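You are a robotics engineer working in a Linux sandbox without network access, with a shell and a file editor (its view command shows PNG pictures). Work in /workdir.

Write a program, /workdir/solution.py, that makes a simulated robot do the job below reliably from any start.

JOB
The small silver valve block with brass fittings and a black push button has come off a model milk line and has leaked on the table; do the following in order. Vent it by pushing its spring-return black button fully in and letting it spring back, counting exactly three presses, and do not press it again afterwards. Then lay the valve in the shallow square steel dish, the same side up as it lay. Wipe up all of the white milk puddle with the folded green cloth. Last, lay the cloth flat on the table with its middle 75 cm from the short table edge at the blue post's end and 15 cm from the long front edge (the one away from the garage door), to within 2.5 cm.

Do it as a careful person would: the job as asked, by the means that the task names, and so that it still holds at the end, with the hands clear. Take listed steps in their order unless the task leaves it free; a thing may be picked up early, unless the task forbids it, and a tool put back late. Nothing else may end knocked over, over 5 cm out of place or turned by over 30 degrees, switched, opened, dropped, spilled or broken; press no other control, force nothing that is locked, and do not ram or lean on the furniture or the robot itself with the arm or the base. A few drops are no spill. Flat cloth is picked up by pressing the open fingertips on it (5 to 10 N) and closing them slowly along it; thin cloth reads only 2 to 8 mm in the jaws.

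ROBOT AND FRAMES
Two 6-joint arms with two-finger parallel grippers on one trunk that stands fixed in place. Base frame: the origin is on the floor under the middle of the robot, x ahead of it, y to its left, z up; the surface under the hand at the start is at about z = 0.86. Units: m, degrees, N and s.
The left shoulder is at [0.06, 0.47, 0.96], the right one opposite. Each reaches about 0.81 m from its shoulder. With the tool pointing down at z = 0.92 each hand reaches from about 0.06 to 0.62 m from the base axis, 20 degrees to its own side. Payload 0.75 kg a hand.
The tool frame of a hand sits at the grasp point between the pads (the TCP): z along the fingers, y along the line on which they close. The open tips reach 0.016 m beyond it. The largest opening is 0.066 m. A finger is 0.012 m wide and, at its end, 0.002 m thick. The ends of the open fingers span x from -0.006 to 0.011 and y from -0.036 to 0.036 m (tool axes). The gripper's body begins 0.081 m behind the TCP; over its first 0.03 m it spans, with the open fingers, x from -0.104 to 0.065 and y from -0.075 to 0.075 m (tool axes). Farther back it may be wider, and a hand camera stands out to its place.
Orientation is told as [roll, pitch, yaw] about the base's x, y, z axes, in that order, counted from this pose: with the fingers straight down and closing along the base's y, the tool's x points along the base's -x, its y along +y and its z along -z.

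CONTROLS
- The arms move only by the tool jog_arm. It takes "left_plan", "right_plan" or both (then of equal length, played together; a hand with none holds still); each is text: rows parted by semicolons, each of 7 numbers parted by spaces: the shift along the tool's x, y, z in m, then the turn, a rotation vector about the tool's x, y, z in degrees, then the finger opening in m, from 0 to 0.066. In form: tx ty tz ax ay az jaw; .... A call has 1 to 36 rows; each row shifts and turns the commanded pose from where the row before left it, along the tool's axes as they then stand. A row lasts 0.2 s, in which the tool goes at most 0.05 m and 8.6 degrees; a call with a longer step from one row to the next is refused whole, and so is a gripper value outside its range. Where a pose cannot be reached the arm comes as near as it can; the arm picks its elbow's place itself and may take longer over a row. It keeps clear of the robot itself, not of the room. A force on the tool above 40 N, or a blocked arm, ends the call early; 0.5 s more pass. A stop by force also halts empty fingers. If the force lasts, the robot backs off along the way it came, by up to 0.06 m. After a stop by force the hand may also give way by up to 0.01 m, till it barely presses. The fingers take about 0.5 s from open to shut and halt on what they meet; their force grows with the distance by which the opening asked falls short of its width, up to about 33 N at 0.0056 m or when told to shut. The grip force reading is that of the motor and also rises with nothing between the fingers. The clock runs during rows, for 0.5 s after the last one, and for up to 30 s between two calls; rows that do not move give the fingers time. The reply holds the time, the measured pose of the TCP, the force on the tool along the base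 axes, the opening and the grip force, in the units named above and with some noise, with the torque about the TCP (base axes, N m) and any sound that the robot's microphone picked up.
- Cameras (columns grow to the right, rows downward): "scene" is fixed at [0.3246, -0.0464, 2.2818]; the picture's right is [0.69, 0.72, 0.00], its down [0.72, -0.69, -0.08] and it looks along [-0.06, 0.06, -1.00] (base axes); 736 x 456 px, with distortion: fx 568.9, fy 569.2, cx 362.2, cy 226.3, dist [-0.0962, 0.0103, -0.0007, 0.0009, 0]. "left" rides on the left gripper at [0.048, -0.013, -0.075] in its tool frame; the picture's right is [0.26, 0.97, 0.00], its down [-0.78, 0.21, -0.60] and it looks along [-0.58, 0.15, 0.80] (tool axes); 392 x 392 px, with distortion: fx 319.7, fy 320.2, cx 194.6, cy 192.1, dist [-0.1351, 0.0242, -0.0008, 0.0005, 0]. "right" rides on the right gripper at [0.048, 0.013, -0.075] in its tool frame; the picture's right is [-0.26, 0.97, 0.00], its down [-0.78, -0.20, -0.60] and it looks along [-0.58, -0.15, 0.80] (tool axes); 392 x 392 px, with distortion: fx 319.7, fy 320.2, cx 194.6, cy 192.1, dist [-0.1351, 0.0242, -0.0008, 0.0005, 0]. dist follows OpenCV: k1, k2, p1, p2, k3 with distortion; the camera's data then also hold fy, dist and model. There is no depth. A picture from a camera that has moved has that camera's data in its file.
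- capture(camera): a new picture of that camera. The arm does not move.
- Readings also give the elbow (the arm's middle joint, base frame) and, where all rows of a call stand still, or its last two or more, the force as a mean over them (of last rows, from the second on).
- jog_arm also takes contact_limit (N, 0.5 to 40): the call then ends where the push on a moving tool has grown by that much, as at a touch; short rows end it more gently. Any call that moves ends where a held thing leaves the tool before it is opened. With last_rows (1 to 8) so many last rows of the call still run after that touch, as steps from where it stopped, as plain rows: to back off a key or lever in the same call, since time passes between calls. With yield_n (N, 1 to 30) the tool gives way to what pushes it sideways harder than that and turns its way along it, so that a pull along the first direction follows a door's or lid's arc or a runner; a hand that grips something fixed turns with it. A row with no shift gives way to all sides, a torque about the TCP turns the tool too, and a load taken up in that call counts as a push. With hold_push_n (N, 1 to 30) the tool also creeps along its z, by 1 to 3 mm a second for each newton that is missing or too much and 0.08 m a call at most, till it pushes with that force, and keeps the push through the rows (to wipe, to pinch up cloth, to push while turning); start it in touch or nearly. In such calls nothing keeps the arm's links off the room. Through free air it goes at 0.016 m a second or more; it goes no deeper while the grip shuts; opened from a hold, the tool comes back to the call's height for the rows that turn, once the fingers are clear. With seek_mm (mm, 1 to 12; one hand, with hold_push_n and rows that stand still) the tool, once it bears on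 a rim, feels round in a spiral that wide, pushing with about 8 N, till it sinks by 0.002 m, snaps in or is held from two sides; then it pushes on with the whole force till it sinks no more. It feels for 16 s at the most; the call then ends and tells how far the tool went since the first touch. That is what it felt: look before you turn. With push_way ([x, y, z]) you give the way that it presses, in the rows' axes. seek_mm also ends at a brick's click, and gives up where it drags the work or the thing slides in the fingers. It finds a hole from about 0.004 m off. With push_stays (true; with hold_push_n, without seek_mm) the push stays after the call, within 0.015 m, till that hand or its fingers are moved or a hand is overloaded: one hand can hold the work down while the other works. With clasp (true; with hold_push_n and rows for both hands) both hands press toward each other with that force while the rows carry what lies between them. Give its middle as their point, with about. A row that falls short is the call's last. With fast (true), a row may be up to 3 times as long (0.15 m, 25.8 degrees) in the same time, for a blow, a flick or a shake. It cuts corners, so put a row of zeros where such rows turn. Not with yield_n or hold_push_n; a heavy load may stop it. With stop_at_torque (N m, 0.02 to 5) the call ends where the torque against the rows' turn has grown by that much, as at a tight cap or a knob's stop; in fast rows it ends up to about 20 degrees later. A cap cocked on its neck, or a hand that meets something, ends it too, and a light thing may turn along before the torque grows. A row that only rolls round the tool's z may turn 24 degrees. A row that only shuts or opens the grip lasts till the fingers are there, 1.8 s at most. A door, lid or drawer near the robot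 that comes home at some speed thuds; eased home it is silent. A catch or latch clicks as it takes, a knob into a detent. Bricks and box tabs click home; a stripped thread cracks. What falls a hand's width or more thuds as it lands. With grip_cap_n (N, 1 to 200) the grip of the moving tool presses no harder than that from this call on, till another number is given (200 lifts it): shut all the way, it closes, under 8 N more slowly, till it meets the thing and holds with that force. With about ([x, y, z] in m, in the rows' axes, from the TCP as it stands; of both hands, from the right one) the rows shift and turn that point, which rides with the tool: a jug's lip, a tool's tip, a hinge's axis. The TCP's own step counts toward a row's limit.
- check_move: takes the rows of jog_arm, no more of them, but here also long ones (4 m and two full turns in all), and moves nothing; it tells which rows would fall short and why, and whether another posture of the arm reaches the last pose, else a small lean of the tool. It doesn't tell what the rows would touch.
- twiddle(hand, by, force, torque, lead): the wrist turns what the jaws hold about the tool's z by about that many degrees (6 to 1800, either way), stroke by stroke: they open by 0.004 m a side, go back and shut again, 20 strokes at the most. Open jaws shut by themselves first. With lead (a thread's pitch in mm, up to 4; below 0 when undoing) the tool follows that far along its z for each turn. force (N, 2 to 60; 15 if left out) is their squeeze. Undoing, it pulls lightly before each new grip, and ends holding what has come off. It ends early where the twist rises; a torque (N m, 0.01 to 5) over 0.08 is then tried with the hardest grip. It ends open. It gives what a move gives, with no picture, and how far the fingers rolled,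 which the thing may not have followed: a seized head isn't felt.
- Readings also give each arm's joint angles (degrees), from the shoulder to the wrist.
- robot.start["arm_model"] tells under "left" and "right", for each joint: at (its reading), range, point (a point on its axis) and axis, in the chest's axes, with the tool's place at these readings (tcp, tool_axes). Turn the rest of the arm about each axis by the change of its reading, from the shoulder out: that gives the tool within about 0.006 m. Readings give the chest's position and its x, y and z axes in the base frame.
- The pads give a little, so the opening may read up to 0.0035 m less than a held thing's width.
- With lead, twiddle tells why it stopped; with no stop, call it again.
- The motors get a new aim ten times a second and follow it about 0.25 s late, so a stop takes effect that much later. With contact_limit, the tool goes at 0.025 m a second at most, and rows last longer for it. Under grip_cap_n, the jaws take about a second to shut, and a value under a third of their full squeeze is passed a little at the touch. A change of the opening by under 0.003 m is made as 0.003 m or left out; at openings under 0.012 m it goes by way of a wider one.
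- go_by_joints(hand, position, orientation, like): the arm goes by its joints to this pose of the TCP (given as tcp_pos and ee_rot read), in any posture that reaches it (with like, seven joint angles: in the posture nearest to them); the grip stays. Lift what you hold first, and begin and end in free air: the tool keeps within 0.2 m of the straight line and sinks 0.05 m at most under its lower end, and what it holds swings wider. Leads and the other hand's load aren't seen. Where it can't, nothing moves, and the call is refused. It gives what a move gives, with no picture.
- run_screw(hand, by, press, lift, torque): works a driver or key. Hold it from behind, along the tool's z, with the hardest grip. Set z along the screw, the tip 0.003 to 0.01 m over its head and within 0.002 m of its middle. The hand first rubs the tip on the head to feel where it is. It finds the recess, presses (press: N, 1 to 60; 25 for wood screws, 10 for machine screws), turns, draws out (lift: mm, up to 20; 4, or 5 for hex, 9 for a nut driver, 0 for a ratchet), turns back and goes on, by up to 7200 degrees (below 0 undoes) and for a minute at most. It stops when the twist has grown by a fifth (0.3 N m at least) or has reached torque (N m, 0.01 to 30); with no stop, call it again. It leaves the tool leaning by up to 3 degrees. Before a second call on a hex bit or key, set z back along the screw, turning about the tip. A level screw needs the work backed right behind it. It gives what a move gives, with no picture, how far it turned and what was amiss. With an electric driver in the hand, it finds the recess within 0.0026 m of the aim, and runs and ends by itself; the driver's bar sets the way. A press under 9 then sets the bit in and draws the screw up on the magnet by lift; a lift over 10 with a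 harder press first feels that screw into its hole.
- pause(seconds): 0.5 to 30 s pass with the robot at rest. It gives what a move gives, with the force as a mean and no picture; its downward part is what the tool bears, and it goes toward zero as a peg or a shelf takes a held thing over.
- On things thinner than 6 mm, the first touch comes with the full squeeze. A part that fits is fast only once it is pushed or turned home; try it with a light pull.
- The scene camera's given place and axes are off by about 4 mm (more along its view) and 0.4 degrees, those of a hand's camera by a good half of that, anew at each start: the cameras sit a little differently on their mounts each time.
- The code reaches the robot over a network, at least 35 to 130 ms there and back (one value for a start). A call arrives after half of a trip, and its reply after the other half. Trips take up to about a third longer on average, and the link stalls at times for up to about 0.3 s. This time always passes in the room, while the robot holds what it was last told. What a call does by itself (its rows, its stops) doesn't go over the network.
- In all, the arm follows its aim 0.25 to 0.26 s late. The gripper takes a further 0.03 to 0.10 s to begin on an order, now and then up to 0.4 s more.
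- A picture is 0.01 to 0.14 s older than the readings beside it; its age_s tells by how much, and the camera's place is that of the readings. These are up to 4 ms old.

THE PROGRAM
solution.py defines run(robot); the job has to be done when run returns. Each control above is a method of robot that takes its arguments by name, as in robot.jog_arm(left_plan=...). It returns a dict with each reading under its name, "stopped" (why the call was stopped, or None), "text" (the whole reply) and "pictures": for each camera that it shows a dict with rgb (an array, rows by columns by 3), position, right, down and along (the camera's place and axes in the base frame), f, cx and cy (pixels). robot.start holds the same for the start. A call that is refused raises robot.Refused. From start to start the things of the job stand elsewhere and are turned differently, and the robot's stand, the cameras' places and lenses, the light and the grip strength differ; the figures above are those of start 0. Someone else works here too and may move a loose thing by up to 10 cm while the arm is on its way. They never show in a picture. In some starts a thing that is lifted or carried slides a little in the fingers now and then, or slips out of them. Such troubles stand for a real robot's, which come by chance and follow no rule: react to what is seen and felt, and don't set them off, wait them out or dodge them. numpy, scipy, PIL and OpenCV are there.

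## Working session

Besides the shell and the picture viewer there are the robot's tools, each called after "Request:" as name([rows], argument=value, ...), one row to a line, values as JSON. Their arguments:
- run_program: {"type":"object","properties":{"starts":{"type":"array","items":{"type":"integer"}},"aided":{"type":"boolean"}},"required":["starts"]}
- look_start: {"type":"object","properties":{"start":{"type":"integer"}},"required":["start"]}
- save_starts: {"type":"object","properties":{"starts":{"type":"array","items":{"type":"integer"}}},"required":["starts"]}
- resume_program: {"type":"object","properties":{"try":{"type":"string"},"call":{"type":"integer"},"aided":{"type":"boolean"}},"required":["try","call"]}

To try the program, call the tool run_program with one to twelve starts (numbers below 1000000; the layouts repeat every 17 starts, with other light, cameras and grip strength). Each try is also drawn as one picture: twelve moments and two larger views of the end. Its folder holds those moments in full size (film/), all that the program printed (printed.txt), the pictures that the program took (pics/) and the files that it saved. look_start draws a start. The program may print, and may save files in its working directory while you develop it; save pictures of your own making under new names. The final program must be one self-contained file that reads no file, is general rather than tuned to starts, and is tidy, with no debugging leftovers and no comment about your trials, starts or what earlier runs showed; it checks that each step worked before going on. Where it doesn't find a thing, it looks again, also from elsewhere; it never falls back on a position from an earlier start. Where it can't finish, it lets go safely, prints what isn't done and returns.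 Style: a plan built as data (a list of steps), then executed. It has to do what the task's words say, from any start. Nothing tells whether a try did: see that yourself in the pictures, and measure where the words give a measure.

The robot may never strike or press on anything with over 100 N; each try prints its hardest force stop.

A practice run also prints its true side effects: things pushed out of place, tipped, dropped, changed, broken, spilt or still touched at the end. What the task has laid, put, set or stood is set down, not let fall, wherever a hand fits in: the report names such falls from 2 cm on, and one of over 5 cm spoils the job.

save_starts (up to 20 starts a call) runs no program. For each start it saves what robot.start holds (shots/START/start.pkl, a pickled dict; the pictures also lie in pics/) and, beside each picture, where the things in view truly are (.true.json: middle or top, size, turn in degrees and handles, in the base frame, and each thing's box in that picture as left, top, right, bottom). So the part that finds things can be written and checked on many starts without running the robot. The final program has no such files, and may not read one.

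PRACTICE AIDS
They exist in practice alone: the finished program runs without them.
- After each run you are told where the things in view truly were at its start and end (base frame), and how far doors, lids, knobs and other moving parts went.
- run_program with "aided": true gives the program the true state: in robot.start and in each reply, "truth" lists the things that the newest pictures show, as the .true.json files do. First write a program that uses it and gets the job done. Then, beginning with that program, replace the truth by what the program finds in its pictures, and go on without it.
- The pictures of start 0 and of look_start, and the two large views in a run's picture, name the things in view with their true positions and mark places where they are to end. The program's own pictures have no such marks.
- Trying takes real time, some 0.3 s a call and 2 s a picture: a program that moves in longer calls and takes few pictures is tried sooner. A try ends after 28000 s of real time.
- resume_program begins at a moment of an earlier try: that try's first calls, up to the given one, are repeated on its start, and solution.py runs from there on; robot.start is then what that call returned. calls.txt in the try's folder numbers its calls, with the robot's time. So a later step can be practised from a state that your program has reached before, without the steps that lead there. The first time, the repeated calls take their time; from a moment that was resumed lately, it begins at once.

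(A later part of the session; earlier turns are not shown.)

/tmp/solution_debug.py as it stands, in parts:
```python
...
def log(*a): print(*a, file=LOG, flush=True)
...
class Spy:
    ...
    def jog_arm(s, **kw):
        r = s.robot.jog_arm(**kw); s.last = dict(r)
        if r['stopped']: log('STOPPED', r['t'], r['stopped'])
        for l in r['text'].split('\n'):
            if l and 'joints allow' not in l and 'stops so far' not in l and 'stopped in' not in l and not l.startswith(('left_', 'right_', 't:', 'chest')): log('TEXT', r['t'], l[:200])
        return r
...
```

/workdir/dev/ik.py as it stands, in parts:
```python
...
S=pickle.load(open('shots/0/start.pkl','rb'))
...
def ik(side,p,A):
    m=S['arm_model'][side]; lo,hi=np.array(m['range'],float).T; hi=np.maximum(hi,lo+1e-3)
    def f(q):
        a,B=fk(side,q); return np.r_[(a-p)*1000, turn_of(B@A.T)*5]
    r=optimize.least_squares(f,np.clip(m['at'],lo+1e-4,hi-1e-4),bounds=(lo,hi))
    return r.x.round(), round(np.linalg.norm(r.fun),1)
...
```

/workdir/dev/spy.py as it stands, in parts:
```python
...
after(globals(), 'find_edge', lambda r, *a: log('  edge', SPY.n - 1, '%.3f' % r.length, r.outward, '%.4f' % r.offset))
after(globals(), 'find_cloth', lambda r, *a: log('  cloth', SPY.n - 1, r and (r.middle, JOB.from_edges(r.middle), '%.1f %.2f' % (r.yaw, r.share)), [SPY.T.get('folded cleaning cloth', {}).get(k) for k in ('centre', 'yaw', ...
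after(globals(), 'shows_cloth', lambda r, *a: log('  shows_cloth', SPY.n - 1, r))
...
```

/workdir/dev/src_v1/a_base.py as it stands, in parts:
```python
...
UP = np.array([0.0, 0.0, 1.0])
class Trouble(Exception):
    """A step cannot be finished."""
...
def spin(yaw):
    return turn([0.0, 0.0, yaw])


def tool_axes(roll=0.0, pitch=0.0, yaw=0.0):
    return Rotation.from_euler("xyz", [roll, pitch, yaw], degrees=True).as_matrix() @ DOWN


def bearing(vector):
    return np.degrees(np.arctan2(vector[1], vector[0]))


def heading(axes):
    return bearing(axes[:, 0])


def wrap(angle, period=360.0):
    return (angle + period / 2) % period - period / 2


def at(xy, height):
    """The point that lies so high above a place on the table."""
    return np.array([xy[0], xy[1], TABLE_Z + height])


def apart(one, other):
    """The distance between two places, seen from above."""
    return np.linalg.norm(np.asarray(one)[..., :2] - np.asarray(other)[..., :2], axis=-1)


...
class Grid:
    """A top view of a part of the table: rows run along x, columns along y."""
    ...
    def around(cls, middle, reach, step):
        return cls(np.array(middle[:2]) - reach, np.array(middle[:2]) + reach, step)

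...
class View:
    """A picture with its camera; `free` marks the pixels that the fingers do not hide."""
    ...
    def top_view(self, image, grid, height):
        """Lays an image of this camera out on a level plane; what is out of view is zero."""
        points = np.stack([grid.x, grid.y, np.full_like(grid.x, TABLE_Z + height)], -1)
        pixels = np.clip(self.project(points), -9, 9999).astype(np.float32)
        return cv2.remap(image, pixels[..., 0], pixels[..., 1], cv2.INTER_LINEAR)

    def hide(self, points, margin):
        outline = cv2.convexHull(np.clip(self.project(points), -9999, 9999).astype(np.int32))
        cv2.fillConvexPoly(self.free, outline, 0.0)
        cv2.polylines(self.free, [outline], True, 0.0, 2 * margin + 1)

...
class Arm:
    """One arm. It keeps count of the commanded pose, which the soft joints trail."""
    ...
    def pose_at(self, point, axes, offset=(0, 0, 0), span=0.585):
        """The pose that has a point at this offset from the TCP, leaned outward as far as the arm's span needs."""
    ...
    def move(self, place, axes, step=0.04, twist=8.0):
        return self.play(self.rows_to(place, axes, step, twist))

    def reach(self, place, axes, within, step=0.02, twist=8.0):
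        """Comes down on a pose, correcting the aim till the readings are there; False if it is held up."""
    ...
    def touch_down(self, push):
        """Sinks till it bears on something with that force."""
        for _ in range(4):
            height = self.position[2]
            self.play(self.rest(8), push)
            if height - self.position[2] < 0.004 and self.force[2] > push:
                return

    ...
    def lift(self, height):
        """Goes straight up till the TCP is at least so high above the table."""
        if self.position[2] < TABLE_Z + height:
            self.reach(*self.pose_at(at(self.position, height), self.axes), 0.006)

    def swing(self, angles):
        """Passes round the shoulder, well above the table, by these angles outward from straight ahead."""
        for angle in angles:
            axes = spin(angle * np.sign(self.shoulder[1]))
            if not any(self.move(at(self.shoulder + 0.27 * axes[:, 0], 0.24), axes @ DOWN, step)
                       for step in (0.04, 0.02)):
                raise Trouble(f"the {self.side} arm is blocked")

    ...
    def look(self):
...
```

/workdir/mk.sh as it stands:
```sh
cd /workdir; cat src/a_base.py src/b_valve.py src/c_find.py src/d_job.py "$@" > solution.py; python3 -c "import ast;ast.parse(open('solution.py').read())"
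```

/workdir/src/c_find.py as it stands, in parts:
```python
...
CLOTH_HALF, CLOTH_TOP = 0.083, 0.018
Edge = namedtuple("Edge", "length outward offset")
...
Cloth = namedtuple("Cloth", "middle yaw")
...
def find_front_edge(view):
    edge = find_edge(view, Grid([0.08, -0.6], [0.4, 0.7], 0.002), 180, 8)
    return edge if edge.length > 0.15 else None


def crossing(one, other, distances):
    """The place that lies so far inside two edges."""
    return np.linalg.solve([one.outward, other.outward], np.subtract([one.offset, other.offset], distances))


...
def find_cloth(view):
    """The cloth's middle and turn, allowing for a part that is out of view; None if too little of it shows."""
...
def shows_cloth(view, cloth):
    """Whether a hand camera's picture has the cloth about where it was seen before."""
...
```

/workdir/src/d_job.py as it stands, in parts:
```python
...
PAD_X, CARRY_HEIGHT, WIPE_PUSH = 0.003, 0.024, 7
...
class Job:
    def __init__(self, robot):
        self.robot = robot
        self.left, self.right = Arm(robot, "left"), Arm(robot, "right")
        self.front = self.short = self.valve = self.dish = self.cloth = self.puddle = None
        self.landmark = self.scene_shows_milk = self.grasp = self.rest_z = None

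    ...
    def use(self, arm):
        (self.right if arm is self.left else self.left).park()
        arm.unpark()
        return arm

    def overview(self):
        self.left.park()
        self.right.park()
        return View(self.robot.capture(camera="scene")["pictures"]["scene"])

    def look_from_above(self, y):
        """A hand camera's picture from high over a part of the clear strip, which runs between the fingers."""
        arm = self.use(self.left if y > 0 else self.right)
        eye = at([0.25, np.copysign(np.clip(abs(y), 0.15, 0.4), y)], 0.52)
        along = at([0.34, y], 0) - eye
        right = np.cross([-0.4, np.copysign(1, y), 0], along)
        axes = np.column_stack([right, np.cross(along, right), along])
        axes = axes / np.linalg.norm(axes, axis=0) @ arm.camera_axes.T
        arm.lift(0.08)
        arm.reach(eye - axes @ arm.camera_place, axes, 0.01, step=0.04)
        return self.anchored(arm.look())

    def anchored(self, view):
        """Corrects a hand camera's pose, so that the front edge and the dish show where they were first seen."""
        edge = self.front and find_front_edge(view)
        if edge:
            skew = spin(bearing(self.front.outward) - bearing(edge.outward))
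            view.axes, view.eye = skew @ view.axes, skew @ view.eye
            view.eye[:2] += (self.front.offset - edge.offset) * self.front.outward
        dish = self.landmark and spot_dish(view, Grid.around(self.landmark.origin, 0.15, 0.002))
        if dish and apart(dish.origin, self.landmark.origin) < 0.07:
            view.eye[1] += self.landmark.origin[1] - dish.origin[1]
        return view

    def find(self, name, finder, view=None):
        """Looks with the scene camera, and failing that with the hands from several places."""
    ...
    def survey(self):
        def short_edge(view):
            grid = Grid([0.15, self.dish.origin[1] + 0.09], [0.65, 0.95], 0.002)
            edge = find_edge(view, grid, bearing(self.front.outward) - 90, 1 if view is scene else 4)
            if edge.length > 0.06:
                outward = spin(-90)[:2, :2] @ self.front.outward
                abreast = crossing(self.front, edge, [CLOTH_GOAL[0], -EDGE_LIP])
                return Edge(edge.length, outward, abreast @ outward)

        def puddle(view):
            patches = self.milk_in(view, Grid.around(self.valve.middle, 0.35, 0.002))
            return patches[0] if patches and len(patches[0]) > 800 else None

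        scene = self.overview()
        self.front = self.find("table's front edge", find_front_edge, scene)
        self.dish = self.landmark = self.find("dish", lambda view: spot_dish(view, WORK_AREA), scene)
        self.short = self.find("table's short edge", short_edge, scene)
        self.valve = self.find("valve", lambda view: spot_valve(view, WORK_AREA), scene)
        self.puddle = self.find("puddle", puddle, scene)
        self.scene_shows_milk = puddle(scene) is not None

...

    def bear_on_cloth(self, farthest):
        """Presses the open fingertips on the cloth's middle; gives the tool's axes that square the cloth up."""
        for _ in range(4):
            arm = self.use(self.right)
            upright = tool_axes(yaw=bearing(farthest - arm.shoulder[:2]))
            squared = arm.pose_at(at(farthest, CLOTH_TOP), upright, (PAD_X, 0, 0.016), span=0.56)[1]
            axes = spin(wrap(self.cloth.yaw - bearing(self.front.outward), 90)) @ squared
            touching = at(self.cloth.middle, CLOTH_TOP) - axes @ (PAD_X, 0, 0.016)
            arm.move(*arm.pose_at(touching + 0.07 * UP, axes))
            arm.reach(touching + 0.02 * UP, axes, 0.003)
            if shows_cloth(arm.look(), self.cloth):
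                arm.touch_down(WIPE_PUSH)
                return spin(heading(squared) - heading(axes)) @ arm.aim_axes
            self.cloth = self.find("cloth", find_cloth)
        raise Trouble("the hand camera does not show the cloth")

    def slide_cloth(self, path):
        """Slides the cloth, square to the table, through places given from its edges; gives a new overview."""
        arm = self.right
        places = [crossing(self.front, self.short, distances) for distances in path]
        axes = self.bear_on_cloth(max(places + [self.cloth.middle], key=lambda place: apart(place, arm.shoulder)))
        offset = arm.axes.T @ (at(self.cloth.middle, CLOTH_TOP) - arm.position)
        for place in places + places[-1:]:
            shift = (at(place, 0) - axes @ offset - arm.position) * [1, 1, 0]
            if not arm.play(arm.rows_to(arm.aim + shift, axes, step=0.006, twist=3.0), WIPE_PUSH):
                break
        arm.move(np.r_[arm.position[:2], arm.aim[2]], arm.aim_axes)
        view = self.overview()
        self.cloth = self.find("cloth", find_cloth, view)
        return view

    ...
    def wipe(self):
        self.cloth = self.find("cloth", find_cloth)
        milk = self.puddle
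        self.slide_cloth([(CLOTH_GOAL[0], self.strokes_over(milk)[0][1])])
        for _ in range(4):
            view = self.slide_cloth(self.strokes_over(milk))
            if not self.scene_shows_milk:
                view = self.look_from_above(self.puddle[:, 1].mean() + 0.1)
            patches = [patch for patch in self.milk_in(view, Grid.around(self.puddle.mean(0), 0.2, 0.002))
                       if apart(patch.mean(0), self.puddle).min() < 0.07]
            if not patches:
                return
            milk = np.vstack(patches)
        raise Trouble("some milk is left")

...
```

```bash
cd /workdir && sed -i "s/'%.1f %.2f' % (r.yaw, r.share)/'%.1f' % r.yaw/" dev/spy.py && cat > dev/x_blind.py <<'EOF'


_ov = Job.overview
def _blind(job):
    view = _ov(job); view.rgb[:] = 90
    return view
Job.overview = _blind
EOF
sh mk.sh dev/spy.py dev/x_blind.py
```

```text
(no output)
```

Request:
run_program(starts=[129,63,6,7,0,1,13,15], aided=true)

```text
start 129: the program ran to its end; ended at 446 s after 262 calls; force stops 0; side effects: none; picture: runs/035_start129/film.png
truly, at the start (base frame, m): black valve button middle [0.323, 0.152, 0.876], slid to -0.0 (shut 0.0, open 0.004); push-button air valve middle [0.289, 0.165, 0.874], turned 77.0 degrees; folded cleaning cloth middle [0.401, -0.241, 0.87], turned 90.0 degrees; table front strip top [0.375, -0.12, 0.86], turned -90.0 degrees; square weighing dish middle [0.392, 0.393, 0.866], turned -48.0 degrees; steel spur gear middle [0.575, -0.255, 0.874], turned -90.0 degrees
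truly, at the end (base frame, m): black valve button middle [0.433, 0.387, 0.88], slid to -0.0 (shut 0.0, open 0.004); push-button air valve middle [0.398, 0.394, 0.878], turned 87.0 degrees; weigh dish top [0.385, 0.394, 0.864], turned -50.0 degrees; folded cleaning cloth middle [0.399, -0.072, 0.87], turned 89.0 degrees; table front strip top [0.375, -0.12, 0.86], turned -90.0 degrees
truly, parts that move: black valve button slides from 0 (shut) to 4 (open) mm: -0 at the start, -0 to 4 on the way, -0 at the end; bearing inner ring turns from 0 (shut) to 360 (open) degrees: 0 at the start, 0 to 0 on the way, 0 at the end; grease gun nozzle slides from 0 (shut) to 14 (open) mm: -0 at the start, -0 to -0 on the way, -0 at the end
Done: look over the table.
Done: press the button three times.
Done: lay the valve in the dish.
Done: wipe up the milk.
Done: lay the cloth in its place.
t 445.6 clicks 3

start 63: the program ran to its end; ended at 433 s after 249 calls; force stops 0; side effects: none; picture: runs/035_start63/film.png
truly, at the start (base frame, m): weigh dish top [0.315, 0.311, 0.864], turned 26.0 degrees; folded cleaning cloth middle [0.326, -0.266, 0.87], turned 171.0 degrees; table front strip top [0.325, -0.12, 0.86], turned -90.0 degrees; square weighing dish middle [0.315, 0.311, 0.866], turned 26.0 degrees; steel spur gear middle [0.525, -0.255, 0.874], turned -90.0 degrees; set-screw shaft collar middle [0.5, -0.33, 0.867], turned -90.0 degrees; scrubbing brush middle [0.615, -0.265, 0.877], turned -8.0 degrees; bearing inner ring middle [0.621, 0.313, 0.892], turned to 0.0 degrees (shut 0.0, open 360.0); push-type grease gun middle [0.622, -0.355, 0.879], turned 2.0 degrees; black pillow block bearing middle [0.623, 0.313, 0.893], turned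 -90.0 degrees
truly, at the end (base frame, m): black valve button middle [0.353, 0.301, 0.88], slid to -0.0 (shut 0.0, open 0.004); push-button air valve middle [0.321, 0.316, 0.878], turned 72.0 degrees; weigh dish top [0.315, 0.311, 0.864], turned 26.0 degrees; folded cleaning cloth middle [0.339, -0.088, 0.87], turned 178.0 degrees; table front strip top [0.325, -0.12, 0.86], turned -90.0 degrees
truly, parts that move: bearing inner ring turns from 0 (shut) to 360 (open) degrees: 0 at the start, 0 to 0 on the way, 0 at the end; black valve button slides from 0 (shut) to 4 (open) mm: -0 at the start, -0 to 4 on the way, -0 at the end; grease gun nozzle slides from 0 (shut) to 14 (open) mm: -0 at the start, -0 to -0 on the way, -0 at the end
Done: look over the table.
Done: press the button three times.
Done: lay the valve in the dish.
Done: wipe up the milk.
Done: lay the cloth in its place.
t 433.2 clicks 3

start 6: the program ran to its end; ended at 541 s after 322 calls; force stops 0; side effects: folded cloth was laid on the spill, not wiped over it; picture: runs/035_start6/film.png
truly, at the start (base frame, m): black valve button middle [0.44, 0.101, 0.876], slid to -0.0 (shut 0.0, open 0.004); push-button air valve middle [0.434, 0.065, 0.874], turned 178.0 degrees; weigh dish top [0.347, 0.23, 0.864], turned -72.0 degrees; folded cleaning cloth middle [0.349, -0.326, 0.87], turned -77.0 degrees; table front strip top [0.375, -0.22, 0.86], turned -90.0 degrees; square weighing dish middle [0.347, 0.23, 0.866], turned -72.0 degrees; steel spur gear middle [0.575, -0.355, 0.874], turned -90.0 degrees; set-screw shaft collar middle [0.55, -0.43, 0.867], turned -90.0 degrees; scrubbing brush middle [0.665, -0.365, 0.877], turned -8.0 degrees
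truly, at the end (base frame, m): black valve button middle [0.311, 0.243, 0.88], slid to -0.0 (shut 0.0, open 0.004); push-button air valve middle [0.341, 0.223, 0.878], turned -115.0 degrees; weigh dish top [0.343, 0.232, 0.864], turned -71.0 degrees; folded cleaning cloth middle [0.388, -0.225, 0.87], turned -91.0 degrees; table front strip top [0.375, -0.22, 0.86], turned -90.0 degrees; square weighing dish middle [0.343, 0.232, 0.866], turned -71.0 degrees
truly, parts that move: black valve button slides from 0 (shut) to 4 (open) mm: -0 at the start, -0 to 4 on the way, -0 at the end; bearing inner ring turns from 0 (shut) to 360 (open) degrees: 0 at the start, 0 to 0 on the way, 0 at the end; short puller jaw turns from -4 (shut) to 45 (open) degrees: -0 at the start, -0 to -0 on the way, -0 at the end
Done: look over the table.
Done: press the button three times.
Done: lay the valve in the dish.
Stopped: the hand camera does not show the cloth. Not done: wipe up the milk; lay the cloth in its place.
t 541.0 clicks 3

start 7: the program ran to its end; ended at 448 s after 284 calls; force stops 0; side effects: none; picture: runs/035_start7/film.png
truly, at the start (base frame, m): black valve button middle [0.267, -0.009, 0.876], slid to -0.0 (shut 0.0, open 0.004); push-button air valve middle [0.259, 0.026, 0.874], turned 20.0 degrees; weigh dish top [0.366, 0.203, 0.864], turned -46.0 degrees; folded cleaning cloth middle [0.348, -0.308, 0.87], turned -167.0 degrees; table front strip top [0.325, -0.22, 0.86], turned -90.0 degrees; square weighing dish middle [0.366, 0.203, 0.866], turned -46.0 degrees; steel spur gear middle [0.525, -0.355, 0.874], turned -90.0 degrees; set-screw shaft collar middle [0.5, -0.43, 0.867], turned -90.0 degrees; bearing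 inner ring middle [0.621, 0.213, 0.892], turned to 0.0 degrees (shut 0.0, open 360.0); black pillow block bearing middle [0.623, 0.213, 0.893], turned -90.0 degrees; scrubbing brush middle [0.615, -0.365, 0.877], turned -8.0 degrees; tin with rust-guard oil middle [0.515, -0.545, 0.882], turned -90.0 degrees; push-type grease gun middle [0.622, -0.455, 0.879], turned 2.0 degrees; dark v-belt sheave middle [0.604, 0.352, 0.872], turned -90.0 degrees; polished stepped shaft middle [0.672, 0.327, 0.873], turned -90.0 degrees
truly, at the end (base frame, m): black valve button middle [0.36, 0.161, 0.88], slid to -0.0 (shut 0.0, open 0.004); push-button air valve middle [0.365, 0.196, 0.878], turned -1.0 degrees; weigh dish top [0.364, 0.205, 0.864], turned -47.0 degrees; folded cleaning cloth middle [0.341, -0.199, 0.87], turned 178.0 degrees; table front strip top [0.325, -0.22, 0.86], turned -90.0 degrees; square weighing dish middle [0.364, 0.205, 0.866], turned -47.0 degrees
truly, parts that move: black valve button slides from 0 (shut) to 4 (open) mm: -0 at the start, -0 to 4 on the way, -0 at the end; bearing inner ring turns from 0 (shut) to 360 (open) degrees: 0 at the start, 0 to 0 on the way, 0 at the end; long puller jaw turns from -4 (shut) to 45 (open) degrees: -0 at the start, -0 to -0 on the way, -0 at the end; short puller jaw turns from -4 (shut) to 45 (open) degrees: -0 at the start, -0 to -0 on the way, -0 at the end; grease gun nozzle slides from 0 (shut) to 14 (open) mm: -0 at the start, -0 to -0 on the way, -0 at the end
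Done: look over the table.
Done: press the button three times.
Done: lay the valve in the dish.
Done: wipe up the milk.
Done: lay the cloth in its place.
t 448.0 clicks 3

start 0: the program ran to its end; ended at 566 s after 322 calls; force stops 0; side effects: none; picture: runs/035_start0/film.png
truly, at the start (base frame, m): black valve button middle [0.335, 0.151, 0.876], slid to -0.0 (shut 0.0, open 0.004); push-button air valve middle [0.299, 0.153, 0.874], turned 96.0 degrees; weigh dish top [0.375, 0.425, 0.864], turned -12.0 degrees; folded cleaning cloth middle [0.31, -0.215, 0.87], turned -33.0 degrees; table front strip top [0.325, -0.12, 0.86], turned -90.0 degrees; square weighing dish middle [0.375, 0.425, 0.866], turned -12.0 degrees; steel spur gear middle [0.525, -0.255, 0.874], turned -90.0 degrees; set-screw shaft collar middle [0.5, -0.33, 0.867], turned -90.0 degrees; bearing inner ring middle [0.621, 0.313, 0.892], turned to 0.0 degrees (shut 0.0, open 360.0); scrubbing brush middle [0.615, -0.265, 0.877], turned -8.0 degrees; black pillow block bearing middle [0.623, 0.313, 0.893], turned -90.0 degrees
truly, at the end (base frame, m): black valve button middle [0.403, 0.449, 0.88], slid to -0.0 (shut 0.0, open 0.004); push-button air valve middle [0.371, 0.435, 0.878], turned 122.0 degrees; weigh dish top [0.37, 0.428, 0.864], turned -11.0 degrees; folded cleaning cloth middle [0.345, -0.082, 0.87], turned 0.0 degrees; table front strip top [0.325, -0.12, 0.86], turned -90.0 degrees
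truly, parts that move: black valve button slides from 0 (shut) to 4 (open) mm: -0 at the start, -0 to 4 on the way, -0 at the end; bearing inner ring turns from 0 (shut) to 360 (open) degrees: 0 at the start, 0 to 0 on the way, 0 at the end; long puller jaw turns from -4 (shut) to 45 (open) degrees: -0 at the start, -0 to -0 on the way, -0 at the end; short puller jaw turns from -4 (shut) to 45 (open) degrees: -0 at the start, -0 to -0 on the way, -0 at the end; puller forcing screw turns from 0 (shut) to 6912 (open) degrees: 1440 at the start, 1440 to 1440 on the way, 1440 at the end
Done: look over the table.
Done: press the button three times.
Done: lay the valve in the dish.
Done: wipe up the milk.
Done: lay the cloth in its place.
t 565.5 clicks 3

start 1: the program ran to its end; ended at 957 s after 504 calls; force stops 0; side effects: none; picture: runs/035_start1/film.png
truly, at the start (base frame, m): black valve button middle [0.325, 0.094, 0.876], slid to -0.0 (shut 0.0, open 0.004); push-button air valve middle [0.291, 0.106, 0.874], turned 79.0 degrees; weigh dish top [0.245, 0.276, 0.864], turned 5.0 degrees; folded cleaning cloth middle [0.317, -0.261, 0.87], turned -78.0 degrees; table front strip top [0.325, -0.17, 0.86], turned -90.0 degrees; square weighing dish middle [0.245, 0.276, 0.866], turned 5.0 degrees; bearing inner ring middle [0.621, 0.263, 0.892], turned to 0.0 degrees (shut 0.0, open 360.0); black pillow block bearing middle [0.623, 0.263, 0.893], turned -90.0 degrees; dark v-belt sheave middle [0.604, 0.402, 0.872], turned -90.0 degrees; steel spur gear middle [0.525, -0.305, 0.874], turned -90.0 degrees; set-screw shaft collar middle [0.5, -0.38, 0.867], turned -90.0 degrees; polished stepped shaft middle [0.672, 0.377, 0.873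], turned -90.0 degrees; scrubbing brush middle [0.615, -0.315, 0.877], turned -8.0 degrees; split coupling cover middle [0.61, 0.526, 0.892], turned -90.0 degrees; corroded stub shaft middle [0.765, 0.189, 0.874], turned -90.0 degrees
truly, at the end (base frame, m): black valve button middle [0.283, 0.249, 0.88], slid to -0.0 (shut 0.0, open 0.004); push-button air valve middle [0.258, 0.274, 0.878], turned 51.0 degrees; weigh dish top [0.244, 0.277, 0.864], turned 6.0 degrees; folded cleaning cloth middle [0.331, -0.134, 0.87], turned -104.0 degrees; table front strip top [0.325, -0.17, 0.86], turned -90.0 degrees; square weighing dish middle [0.244, 0.277, 0.866], turned 6.0 degrees
truly, parts that move: black valve button slides from 0 (shut) to 4 (open) mm: -0 at the start, -0 to 4 on the way, -0 at the end; bearing inner ring turns from 0 (shut) to 360 (open) degrees: 0 at the start, 0 to 0 on the way, 0 at the end
Done: look over the table.
Done: press the button three times.
Done: lay the valve in the dish.
Done: wipe up the milk.
Done: lay the cloth in its place.
t 956.3 clicks 3

start 13: the program ran to its end; ended at 480 s after 315 calls; force stops 1, the hardest at 40 N; side effects: folded cloth was laid on the spill, not wiped over it; picture: runs/035_start13/film.png
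truly, at the start (base frame, m): black valve button middle [0.321, -0.004, 0.876], slid to -0.0 (shut 0.0, open 0.004); push-button air valve middle [0.291, 0.015, 0.874], turned 66.0 degrees; weigh dish top [0.407, 0.222, 0.864], turned -128.0 degrees; folded cleaning cloth middle [0.321, -0.206, 0.87], turned -61.0 degrees; table front strip top [0.375, -0.17, 0.86], turned -90.0 degrees; square weighing dish middle [0.407, 0.222, 0.866], turned -128.0 degrees; steel spur gear middle [0.575, -0.305, 0.874], turned -90.0 degrees; set-screw shaft collar middle [0.55, -0.38, 0.867], turned -90.0 degrees; bearing inner ring middle [0.671, 0.263, 0.892], turned to 0.0 degrees (shut 0.0, open 360.0); black pillow block bearing middle [0.673, 0.263, 0.893], turned -90.0 degrees; scrubbing brush middle [0.665, -0.315, 0.877], turned -8.0 degrees; dark v-belt sheave middle [0.654, 0.402, 0.872], turned -90.0 degrees
truly, at the end (base frame, m): black valve button middle [0.415, 0.173, 0.88], slid to -0.0 (shut 0.0, open 0.004); push-button air valve middle [0.417, 0.209, 0.878], turned 5.0 degrees; weigh dish top [0.407, 0.221, 0.864], turned -128.0 degrees; folded cleaning cloth middle [0.321, -0.206, 0.87], turned -61.0 degrees; table front strip top [0.375, -0.17, 0.86], turned -90.0 degrees; square weighing dish middle [0.407, 0.221, 0.866], turned -128.0 degrees
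truly, parts that move: black valve button slides from 0 (shut) to 4 (open) mm: -0 at the start, -0 to 4 on the way, -0 at the end; bearing inner ring turns from 0 (shut) to 360 (open) degrees: 0 at the start, 0 to 0 on the way, 0 at the end
Done: look over the table.
Done: press the button three times.
Done: lay the valve in the dish.
Stopped: the hand camera does not show the cloth. Not done: wipe up the milk; lay the cloth in its place.
t 479.8 clicks 3

start 15: the program ran to its end; ended at 627 s after 419 calls; force stops 0; side effects: folded cloth was laid on the spill, not wiped over it; picture: runs/035_start15/film.png
truly, at the start (base frame, m): black valve button middle [0.388, 0.064, 0.876], slid to -0.0 (shut 0.0, open 0.004); push-button air valve middle [0.424, 0.058, 0.874], turned -92.0 degrees; weigh dish top [0.272, 0.247, 0.864], turned 4.0 degrees; folded cleaning cloth middle [0.317, -0.254, 0.87], turned 80.0 degrees; table front strip top [0.325, -0.22, 0.86], turned -90.0 degrees; square weighing dish middle [0.272, 0.247, 0.866], turned 4.0 degrees; steel spur gear middle [0.525, -0.355, 0.874], turned -90.0 degrees; set-screw shaft collar middle [0.5, -0.43, 0.867], turned -90.0 degrees; bearing inner ring middle [0.621, 0.213, 0.892], turned to 0.0 degrees (shut 0.0, open 360.0); scrubbing brush middle [0.615, -0.365, 0.877], turned -8.0 degrees; black pillow block bearing middle [0.623, 0.213, 0.893], turned -90.0 degrees; dark v-belt sheave middle [0.605, 0.352, 0.872], turned -90.0 degrees; push-type grease gun middle [0.621, -0.455, 0.879], turned 2.0 degrees; polished stepped shaft middle [0.672, 0.327, 0.873], turned -90.0 degrees; stainless tank lid middle [0.75, -0.082, 0.891], turned -90.0 degrees
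truly, at the end (base frame, m): black valve button middle [0.243, 0.267, 0.88], slid to -0.0 (shut 0.0, open 0.004); push-button air valve middle [0.266, 0.24, 0.878], turned -132.0 degrees; weigh dish top [0.272, 0.247, 0.864], turned 4.0 degrees; folded cleaning cloth middle [0.334, -0.227, 0.87], turned 87.0 degrees; table front strip top [0.325, -0.22, 0.86], turned -90.0 degrees; square weighing dish middle [0.272, 0.247, 0.866], turned 4.0 degrees
truly, parts that move: black valve button slides from 0 (shut) to 4 (open) mm: -0 at the start, -0 to 4 on the way, -0 at the end; bearing inner ring turns from 0 (shut) to 360 (open) degrees: 0 at the start, 0 to 0 on the way, 0 at the end; short puller jaw turns from -4 (shut) to 45 (open) degrees: -0 at the start, -0 to -0 on the way, -0 at the end; long puller jaw turns from -4 (shut) to 45 (open) degrees: -0 at the start, -0 to -0 on the way, -0 at the end
Done: look over the table.
Done: press the button three times.
Done: lay the valve in the dish.
Stopped: the hand camera does not show the cloth. Not done: wipe up the milk; lay the cloth in its place.
t 627.0 clicks 3
```

```bash
cd /workdir && sh mk.sh && md5sum solution.py && for r in runs/035_*; do echo $r $(grep -c ">> slide_cloth" $r/log.txt) $(grep "^END" $r/log.txt); grep "STOPPED\|TEXT" $r/log.txt | grep -v "heard: click$" | cut -c1-150; done
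```

```text
4dbce7c9c88d1322e39d39e04fa05505  solution.py
runs/035_start0 3 END 565.5 clicks 3 0 ('cloth', [5.0, -2.0], 'valve', 40, 0.878, 0)
TEXT 89.5 heard: click, click
runs/035_start1 8 END 956.3 clicks 3 0 ('cloth', [-9.0, -4.0], 'valve', 46, 0.878, 0)
runs/035_start129 3 END 445.6 clicks 3 0 ('cloth', [9.0, 8.0], 'valve', 47, 0.878, 0)
runs/035_start13 1 END 479.8 clicks 3 0 ('cloth', [-69.0, -76.0], 'valve', 47, 0.878, 0)
STOPPED 45.0 stopped in row 16 (left hand): the force on the tool passed its limit at 40 N (the readings are from after the stop); the commanded pose 
TEXT 45.0 left hand out of reach, approached as far as the arm can: row 15 (row 15: joint 5 at its end (1 is at the shoulder); short by 0.005 m and 4.
runs/035_start15 2 END 627.0 clicks 3 0 ('cloth', [-6.0, -47.0], 'valve', 44, 0.878, 0)
TEXT 295.8 left hand out of reach, approached as far as the arm can: row 14 (row 14: joint 5 at its end (1 is at the shoulder); short by 0.006 m and 5
TEXT 297.0 left hand out of reach, approached as far as the arm can: row 2 (row 2: joint 5 at its end (1 is at the shoulder); short by 0.011 m and 7.0
TEXT 298.1 left hand out of reach, approached as far as the arm can: row 2 (row 2: joint 5 at its end (1 is at the shoulder); short by 0.011 m and 7.0
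TEXT 300.4 left hand out of reach, approached as far as the arm can: row 2 (row 2: joint 5 at its end (1 is at the shoulder); short by 0.007 m and 5.0
TEXT 301.6 left hand out of reach, approached as far as the arm can: row 2 (row 2: joint 5 at its end (1 is at the shoulder); short by 0.01 m and 7.0 
TEXT 302.7 left hand out of reach, approached as far as the arm can: row 2 (row 2: joint 5 at its end (1 is at the shoulder); short by 0.011 m and 7.0
runs/035_start6 2 END 541.0 clicks 3 0 ('cloth', [-2.0, -45.0], 'valve', 46, 0.878, 0)
runs/035_start63 3 END 433.2 clicks 3 0 ('cloth', [-1.0, -8.0], 'valve', 41, 0.878, 0)
runs/035_start7 3 END 448.0 clicks 3 0 ('cloth', [1.0, -19.0], 'valve', 45, 0.878, 0)
TEXT 44.0 left hand out of reach, approached as far as the arm can: row 16 (row 16: joint 5 at its end (1 is at the shoulder); short by 0.004 m and 4.
TEXT 45.1 left hand out of reach, approached as far as the arm can: row 2 (row 2: joint 5 at its end (1 is at the shoulder); short by 0.004 m and 4.0 
TEXT 46.3 left hand out of reach, approached as far as the arm can: row 2 (row 2: joint 5 at its end (1 is at the shoulder); short by 0.01 m and 7.0 d
TEXT 48.6 left hand out of reach, approached as far as the arm can: row 2 (row 2: joint 5 at its end (1 is at the shoulder); short by 0.007 m and 7.0 
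TEXT 49.8 left hand out of reach, approached as far as the arm can: row 2 (row 2: joint 5 at its end (1 is at the shoulder); short by 0.005 m and 4.0 
TEXT 51.1 left hand out of reach, approached as far as the arm can: row 3 (row 3: joint 5 at its end (1 is at the shoulder); short by 0.004 m and 4.0 
STOPPED 117.2 stopped in row 5 (left hand): the held thing left the tool; the commanded pose is now the measured one
```

```bash
cd /workdir && grep -B3 -A8 "click, click" runs/035_start0/log.txt | cut -c1-210; echo; grep -B3 -A3 "STOPPED" runs/035_start13/log.txt | grep " mv" | cut -c1-190; echo; grep -B4 -A1 "TEXT 295.8" runs/035_start15/log.txt | grep -v TEXT| cut -c1-190; for s in 6 13 15 1; do echo $s; grep "dishspot" runs/035_start$s/log.txt | grep -v None | head -1; grep " edge" runs/035_start$s/log.txt | sed -n 2p; grep "  cloth\|shows_cl" runs/035_start$s/log.txt | grep -v None | sed 's/array//g; s/, 0.87\].*//' | cut -c1-110 | head -$([ $s = 1 ] && echo 18 || echo 4) | paste - -; done
```

```text
  valve 15 True [295. 152. 873.] [ 0.8 -0.5 -8.1] stroke 0 match 0.91 pad [40.4 21.6  8.5] [   0.6    0.1 -109. ] ([0.296, 0.153, 0.874], 84.0, 0, -0.0) w 0.066
<< close_in True
>> press_button 86.2
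TEXT 89.5 heard: click, click
    mv l 89.5 n 10 push None [313.5 168.7 882.5] [   0.7    1.1 -117. ] lag [-0.4  1.4  5.2] F [ 10.2 -11.9   0.8] w 0.0491 32.8 q [105.6, -1.6, 59.3, -65.6] -66
    mv l 90.7 n 3 push None [313.5 169.2 882.3] [   0.6    1.3 -117.1] lag [-0.4  0.9  5.4] F [ 2.  -2.5 -3.5] w 0.0522 0.1 q [105.6, -1.7, 59.4, -65.6] -66
    mv l 92.5 n 5 push None [313.4 169.2 882.2] [   0.6    1.3 -117.1] lag [-0.3  0.9  5.5] F [ 2.1 -2.  -4.5] w 0.066 0.1 q [105.7, -1.7, 59.4, -65.7] -66
  valve 16 True [289. 153. 873.] [  0.8   0.  -19.9] stroke 0 match 0.91 pad [40.3 26.3  8.9] [  0.9   0.5 -97.3] ([0.291, 0.153, 0.874], 73.0, 0, -0.0) w 0.066
PRESS 2 looks 6 pad [40.4 21.6  8.5] [   0.6    0.1 -109. ] w (0.0491, 32.8) drift [-6.  0.] -11 pic 15
>> pick_up_valve 92.5
    mv l 94.7 n 6 push None [312.  170.5 928.6] [  -0.1    1.4 -117.2] lag [ 1.1 -0.4 11. ] F [-1.3  1.7 -9.1] w 0.066 0.0 q [101.3, -1.4, 68.2, -66.1] -67
    mv l 95.9 n 3 push None [312.  170.5 928.6] [  -0.1    1.4 -117.2] lag [ 1.1 -0.4 11. ] F [-2.   1.8 -9.7] w 0.066 0.0 q [101.3, -1.4, 68.2, -66.1] -67

    mv l 41.2 n 3 push None [ 260.9  143.1 1298.5] [-23.8  34.2  85.7] lag [ 5.5 -4.3 -1.6] F [ -5.   11.8 -19. ] w 0.066 0.0 q [60.3, -2.3, 87.1, 152.0] 145
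    mv l 45.0 n 36 push None [ 299.    74.9 1169.2] [-15.6  18.8  -2.1] lag [0. 0. 0.] F [  9.9 -10.2   9.1] w 0.066 0.0 q [23.2, 29.0, 122.1, 65.2] 47

  valvespot 44 (array([ 0.3142, -0.0008,  0.876 ]), 108, 0.9)
<< valve_is_in_dish False
>> pick_up_valve 291.0
    mv l 292.5 n 3 push None [ 263.   143.8 1295.5] [-23.2  34.1  86.4] lag [ 3.6 -3.  -0.8] F [ -4.    9.2 -14.3] w 0.066 0.1 q [60.7, -1.9, 87.0, 152.1] 145
    mv l 295.8 n 40 push None [ 296.5   95.9 1190.5] [-14.6  22.5   3.5] lag [0. 0. 0.] F [-1.7  3.  -0.3] w 0.066 0.0 q [22.5, 33.1, 125.3, 72.3] 50
6
  dishspot 2 (array([0.3311, 0.2403, 0.86  ]), 21, 0.62)
  edge 1 0.216 [-0.9993 -0.0384] -0.2365
  cloth 43 (([ 0.3549, -0.3122]), ([0.1061, 0.8867]), '17.7') [[0.349, -0.326	  shows_cloth 44 True
  cloth 48 (([ 0.3893, -0.1999]), ([0.1448, 0.7759]), '2.2') [[0.388, -0.225	  shows_cloth 49 False
13
  dishspot 2 (array([0.4288, 0.1908, 0.86  ]), 51, 0.39)
  edge 1 0.415 [-0.9999  0.014 ] -0.2555
  cloth 47 (([ 0.3388, -0.2461]), ([0.0867, 0.8426]), '30.1') [[0.321, -0.206	  shows_cloth 48 False
  cloth 52 (([ 0.338, -0.246]), ([0.0859, 0.8425]), '29.4') [[0.321, -0.206	  shows_cloth 53 False
15
  dishspot 3 (array([0.2754, 0.2198, 0.86  ]), 3, 0.54)
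  edge 1 0.107 [-0.9976 -0.0698] -0.3605
  cloth 63 (([ 0.2821, -0.2864]), ([0.1304, 0.8294]), '-10.4') [[0.317, -0.254	  shows_cloth 64 True
  cloth 68 (([ 0.3017, -0.2627]), ([0.1491, 0.805 ]), '-3.1') [[0.334, -0.227	  shows_cloth 69 False
1
  dishspot 2 (array([0.254, 0.306, 0.86 ]), 0, 0.5)
  edge 1 0.260 [-0.9965  0.0837] -0.1725
  cloth 48 (([ 0.2807, -0.2207]), ([0.1257, 0.8684]), '6.3') [[0.317, -0.261	  shows_cloth 49 False
  cloth 53 (([ 0.2554, -0.3002]), ([0.1071, 0.9497]), '6.0') [[0.299, -0.342	  shows_cloth 54 False
  cloth 59 (([ 0.2545, -0.3147]), ([0.1075, 0.9642]), '7.7') [[0.299, -0.342	  shows_cloth 60 True
  cloth 64 (([ 0.3221, -0.1636]), ([0.1622, 0.808 ]), '-5.4') [[0.353, -0.192	  shows_cloth 65 True
  cloth 69 (([ 0.3042, -0.1803]), ([0.1458, 0.8262]), '-38.0') [[0.338, -0.213	  shows_cloth 71 True
  cloth 74 (([ 0.3218, -0.1147]), ([0.1578, 0.7593]), '-25.9') [[0.346, -0.14	  shows_cloth 75 True
  cloth 78 (([ 0.3075, -0.103 ]), ([0.1425, 0.7488]), '-22.3') [[0.331, -0.13	  shows_cloth 79 True
  cloth 82 (([ 0.3065, -0.1058]), ([0.1417, 0.7517]), '-20.7') [[0.33, -0.133	  shows_cloth 83 True
  cloth 86 (([ 0.3065, -0.105 ]), ([0.1417, 0.7509]), '-20.4') [[0.33, -0.133	  shows_cloth 87 True
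```

```bash
cd /workdir && awk '$2>84 && $2<93' runs/035_start0/calls.txt; python3 - <<'EOF'
s=open('src/d_job.py').read()
s=s.replace('''        arm.lift(0.08)
        arm.reach(eye - axes @ arm.camera_place, axes, 0.01, step=0.04)
        return self.anchored(arm.look())
''','''        arm.lift(0.08)
        arm.swing([0])
        arm.reach(eye - axes @ arm.camera_place, axes, 0.01, step=0.04)
        view = arm.look()
        arm.swing([0])
        return self.anchored(view)
''')
a=s.index('        edge = self.front and find_front_edge'); b=s.index('        dish = self.landmark and')
s=s[:a]+'''        edge = find_front_edge(view)
        if edge:
            inside = edge.offset - view.eye[:2] @ edge.outward
            front = self.front or Edge(edge.length, np.array([-1.0, 0.0]), inside - view.eye[0])
            view.axes = spin(bearing(front.outward) - bearing(edge.outward)) @ view.axes
            view.eye[:2] += (front.offset - view.eye[:2] @ front.outward - inside) * front.outward
'''+s[b:]
a=s.index('    def bear_on_cloth'); b=s.index('        for place in places + places[-1:]')
s=s[:a]+'''    def cloth_for_right_hand(self):
        """The cloth's middle as the right hand's own camera has it from nearby."""
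        arm = self.use(self.right)
        axes = tool_axes(pitch=12, yaw=bearing(self.cloth.middle - arm.shoulder[:2]))
        arm.reach(*arm.pose_at(at(self.cloth.middle, CLOTH_TOP), axes, (-0.09, -0.02, 0.17)), 0.006, 0.04)
        return (find_cloth(arm.look()) or self.cloth).middle

    def bear_on_cloth(self, farthest):
        """Presses the open fingertips on the cloth's middle; gives the tool's axes that square the cloth up."""
        for again in range(4):
            middle = self.cloth_for_right_hand() if self.scene_hidden != again % 2 else self.cloth.middle
            arm = self.use(self.right)
            upright = tool_axes(yaw=bearing(farthest - arm.shoulder[:2]))
            squared = arm.pose_at(at(farthest, CLOTH_TOP), upright, (PAD_X, 0, 0.016), span=0.56)[1]
            axes = spin(wrap(self.cloth.yaw - bearing(self.front.outward), 90)) @ squared
            touching = at(middle, CLOTH_TOP) - axes @ (PAD_X, 0, 0.016)
            arm.move(*arm.pose_at(touching + 0.07 * UP, axes))
            arm.reach(touching + 0.02 * UP, axes, 0.003)
            if shows_cloth(arm.look(), Cloth(middle, self.cloth.yaw)):
                arm.touch_down(WIPE_PUSH)
                return spin(heading(squared) - heading(axes)) @ arm.aim_axes
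            self.cloth = self.find("cloth", find_cloth)
        raise Trouble("the hand camera does not show the cloth")

    def slide_cloth(self, path):
        """Slides the cloth, square to the table, through places given from its edges; gives a new overview."""
        arm = self.right
        places = [crossing(self.front, self.short, distances) for distances in path]
        axes = self.bear_on_cloth(max(places + [self.cloth.middle], key=lambda place: apart(place, arm.shoulder)))
        offset = arm.axes.T @ (at(self.cloth.middle, CLOTH_TOP) - arm.position)
'''+s[b:]
s=s.replace("self.scene_shows_milk = puddle(scene) is not None","self.scene_hidden = puddle(scene) is None").replace("if not self.scene_shows_milk","if self.scene_hidden").replace("self.scene_shows_milk","self.scene_hidden")
open('src/d_job.py','w').write(s)
EOF
cat > dev/ik2.py <<'EOF'
import sys; sys.path.insert(0,'dev')
from ik import *
arm=Arm(R,'right'); v0=View(S['pictures']['right'])
for pitch,off in ((0,(-0.09,-0.02,0.15)),(12,(-0.09,-0.02,0.17)),(0,(-0.07,-0.02,0.15)),(0,(-0.06,-0.01,0.17))):
    print(pitch,off)
    for m in ([0.27,-0.33],[0.39,-0.06]):
        m=np.array(m); p,A=arm.pose_at(at(m,CLOTH_TOP),tool_axes(pitch=pitch,yaw=bearing(m-arm.shoulder[:2])),off)
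        v=View(S['pictures']['right']); v.eye=p+A@arm.camera_place; v.axes=A@arm.camera_axes
        for sign in (-1,1):
            f=[[x, sign*(0.033+y), z] for z,xs,ys in Arm.FINGER for x in xs for y in ys]; v.hide(p+np.array(f)@A.T,5)
        sh=[round(float(v.top_view(v.free,Grid.around(m+spin(a)[:2,0]*d,0.078,0.004),CLOTH_TOP).mean()),2) for a,d in ((0,0),(45,.045),(135,.045),(225,.045),(315,.045))]
        print('  ',*ik('right',p,A),sh,'eye h %.2f'%(v.eye[2]-0.86))
EOF
python3 dev/ik2.py
```

```text
58 84.2 s jog_arm
59 85.2 s jog_arm
60 86.2 s jog_arm
61 86.3 s capture
62 89.5 s jog_arm
63 90.7 s jog_arm
64 92.5 s jog_arm
65 92.5 s capture
0 (-0.09, -0.02, 0.15)
   [ 41. -38.   0. 129.   0.  89.   7.] 0.0 [0.95, 0.96, 0.83, 0.94, 0.84] eye h 0.24
   [54. 15.  0. 76.  0. 89.  3.] 0.0 [0.93, 0.99, 0.82, 0.92, 0.84] eye h 0.24
12 (-0.09, -0.02, 0.17)
   [ 38. -22.   0. 113.   1. 102.   5.] 0.0 [0.96, 0.97, 0.87, 0.96, 0.87] eye h 0.29
   [ 53.  33.   0.  42.   0. 115.   2.] 0.1 [0.95, 0.99, 0.84, 0.94, 0.87] eye h 0.28
0 (-0.07, -0.02, 0.15)
   [ 40. -34.   0. 126.   0.  87.   6.] 0.0 [0.93, 0.95, 0.86, 0.9, 0.84] eye h 0.24
   [54. 20.  0. 69.  0. 91.  2.] 0.0 [0.92, 0.97, 0.83, 0.89, 0.87] eye h 0.24
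0 (-0.06, -0.01, 0.17)
   [ 37. -32.   0. 122.   0.  90.   3.] 0.0 [0.97, 0.93, 0.84, 0.84, 0.91] eye h 0.26
   [52. 22.  0. 62.  0. 96.  1.] 0.0 [0.94, 0.96, 0.83, 0.83, 0.94] eye h 0.26
```

```bash
cd /workdir && python3 - <<'EOF'
s=open('src/d_job.py').read()
s=s.replace("tool_axes(pitch=12, yaw=bearing(self.cloth","tool_axes(yaw=bearing(self.cloth").replace("(-0.09, -0.02, 0.17)","(-0.07, -0.02, 0.15)")
open('src/d_job.py','w').write(s)
EOF
cat > dev/x_probe.py <<'EOF'


def run(robot):
    import collections
    def jog(ws):
        r = robot.jog_arm(left_plan="; ".join("0 0 0 0 0 0 %.6f" % w for w in ws))
        return sum(l.count('click') for l in r['text'].split('\n') if 'heard' in l), r['left_gripper_width'], r['t']
    print(jog(list(np.linspace(0.066, 0.042, 9)[1:]) + [0.042] * 2))
    out = collections.defaultdict(list)
    for k in range(60):
        for name, rows in (('ramp', [0.051, 0.048, 0.045, 0.042, 0.042, 0.042]), ('step', [0.042] * 3)):
            jog([0.054] * 2)
            c, w, t = jog(rows)
            out[name].append(c)
        if k % 10 == 0: print(w, end=' ')
        if w < 0.043: break
    for name in out: print(name, ''.join(map(str, out[name])))
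EOF
sh mk.sh dev/x_probe.py
```

```text
(no output)
```

Request:
resume_program(try="035_start0", call=61, aided=true)

```text
start 0: the program ran to its end; ended at 95 s after 5 calls; force stops 0; side effects: air valve is still touched; folded cloth was laid on the spill, not wiped over it; picture: runs/036_start0/film.png
truly, at the start (base frame, m): black valve button middle [0.335, 0.151, 0.876], slid to -0.0 (shut 0.0, open 0.004); push-button air valve middle [0.299, 0.153, 0.874], turned 96.0 degrees; weigh dish top [0.375, 0.425, 0.864], turned -12.0 degrees; folded cleaning cloth middle [0.31, -0.215, 0.87], turned -33.0 degrees; table front strip top [0.325, -0.12, 0.86], turned -90.0 degrees; square weighing dish middle [0.375, 0.425, 0.866], turned -12.0 degrees; steel spur gear middle [0.525, -0.255, 0.874], turned -90.0 degrees; set-screw shaft collar middle [0.5, -0.33, 0.867], turned -90.0 degrees; bearing inner ring middle [0.621, 0.313, 0.892], turned to 0.0 degrees (shut 0.0, open 360.0); scrubbing brush middle [0.615, -0.265, 0.877], turned -8.0 degrees; black pillow block bearing middle [0.623, 0.313, 0.893], turned -90.0 degrees
truly, at the end (base frame, m): black valve button middle [0.321, 0.13, 0.876], slid to -0.0 (shut 0.0, open 0.004); push-button air valve middle [0.291, 0.149, 0.874], turned 65.0 degrees; weigh dish top [0.375, 0.425, 0.864], turned -12.0 degrees; folded cleaning cloth middle [0.31, -0.215, 0.87], turned -33.0 degrees; table front strip top [0.325, -0.12, 0.86], turned -90.0 degrees; square weighing dish middle [0.375, 0.425, 0.866], turned -12.0 degrees; bearing inner ring middle [0.621, 0.313, 0.892], turned to 0.0 degrees (shut 0.0, open 360.0); black pillow block bearing middle [0.623, 0.313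, 0.893], turned -90.0 degrees; dark v-belt sheave middle [0.604, 0.452, 0.872], turned -90.0 degrees; polished stepped shaft middle [0.672, 0.427, 0.873], turned -90.0 degrees
truly, parts that move: black valve button slides from 0 (shut) to 4 (open) mm: -0 at the start, -0 to 4 on the way, -0 at the end; bearing inner ring turns from 0 (shut) to 360 (open) degrees: 0 at the start, 0 to 0 on the way, 0 at the end
(1, 0.05, 89.1)
0.0418 ramp 0
step 0
```

```bash
cd /workdir && sh mk.sh && md5sum solution.py
```

```text
72fa43f85696047196f1755905609baf  solution.py
```

```bash
cd /workdir && python3 - <<'EOF'
import glob,re,numpy as np,collections
D=[];F=[]
for f in sorted(glob.glob('runs/0*/log.txt')):
    if int(f[5:8])<16: continue
    L=open(f).read().split('\n')
    for i,l in enumerate(L):
        if l.startswith('>> press_button'):
            mv=[x for x in L[i+1:i+6] if x.startswith('    mv')]
            D.append(round(float(mv[0].split()[2])-float(l.split()[2]),1))
            g=lambda x: np.array([float(v) for v in re.search(r'F \[(.*?)\]',x).group(1).split()])
            F.append(int(round(np.linalg.norm(g(mv[0])-g(mv[1])))))
print(sorted(collections.Counter(D).items())); print(sorted(collections.Counter(F).items()))
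EOF
```

```text
[(2.4, 1), (2.9, 2), (3.0, 15), (3.1, 18), (3.2, 17), (3.3, 13), (3.4, 13), (3.5, 3), (3.6, 4), (3.7, 4), (3.8, 2), (3.9, 1), (4.0, 1), (7.8, 1), (7.9, 1), (8.2, 1), (8.4, 1)]
[(0, 1), (1, 13), (2, 8), (3, 9), (4, 6), (5, 6), (6, 11), (7, 5), (8, 3), (9, 5), (10, 5), (11, 3), (12, 3), (13, 3), (14, 1), (16, 4), (19, 3), (21, 2), (23, 2), (28, 1), (29, 2), (31, 2)]
```

```bash
cd /workdir && python3 - <<'EOF'
import glob,re,numpy as np,collections
for f in sorted(glob.glob('runs/0*/log.txt')):
    if int(f[5:8])<16: continue
    L=open(f).read().split('\n'); o=[]
    for i,l in enumerate(L):
        if l.startswith('>> press_button'):
            mv=[x for x in L[i+1:i+6] if x.startswith('    mv')]
            g=lambda x: np.array([float(v) for v in re.search(r'F \[(.*?)\]',x).group(1).split()])
            yaw=np.radians(float(re.findall(r'\[(.*?)\]',mv[0])[1].split()[2])); d=g(mv[0])-g(mv[1]); c,s=np.cos(yaw),np.sin(yaw)
            if np.linalg.norm(d)>13: o.append(([round(c*d[0]+s*d[1]),round(-s*d[0]+c*d[1]),round(d[2])],re.search(r' w (\S+ \S+)',mv[0]).group(1)))
    if o: print(f[5:-8],*o)
EOF
```

```text
016_start14 ([1, -18, -4], '0.0492 32.1')
016_start15 ([-8, -30, 6], '0.0485 31.5')
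016_start16 ([1, -16, 2], '0.05 23.9') ([-7, 13, 5], '0.05 24.0')
016_start22 ([-11, 19, 7], '0.0493 32.1')
017_start54 ([-23, 3, -2], '0.0496 29.1')
017_start62 ([-10, 10, 8], '0.0496 32.1')
018_start11 ([4, -13, -2], '0.0493 32.6')
018_start3 ([18, -10, 0], '0.0512 30.2')
018_start7 ([17, -26, -3], '0.05 29.8') ([-15, 14, 2], '0.05 29.0')
019_start39 ([-6, 27, 8], '0.0498 28.5')
019_start5 ([-9, 12, 3], '0.0499 18.4')
035_start0 ([5, 12, 4], '0.0491 32.8')
035_start15 ([3, -18, 6], '0.0478 32.3')
035_start6 ([-26, 9, -3], '0.0495 32.6')
035_start7 ([-9, 12, 11], '0.0498 28.9') ([-22, 19, 3], '0.0481 29.2')
```

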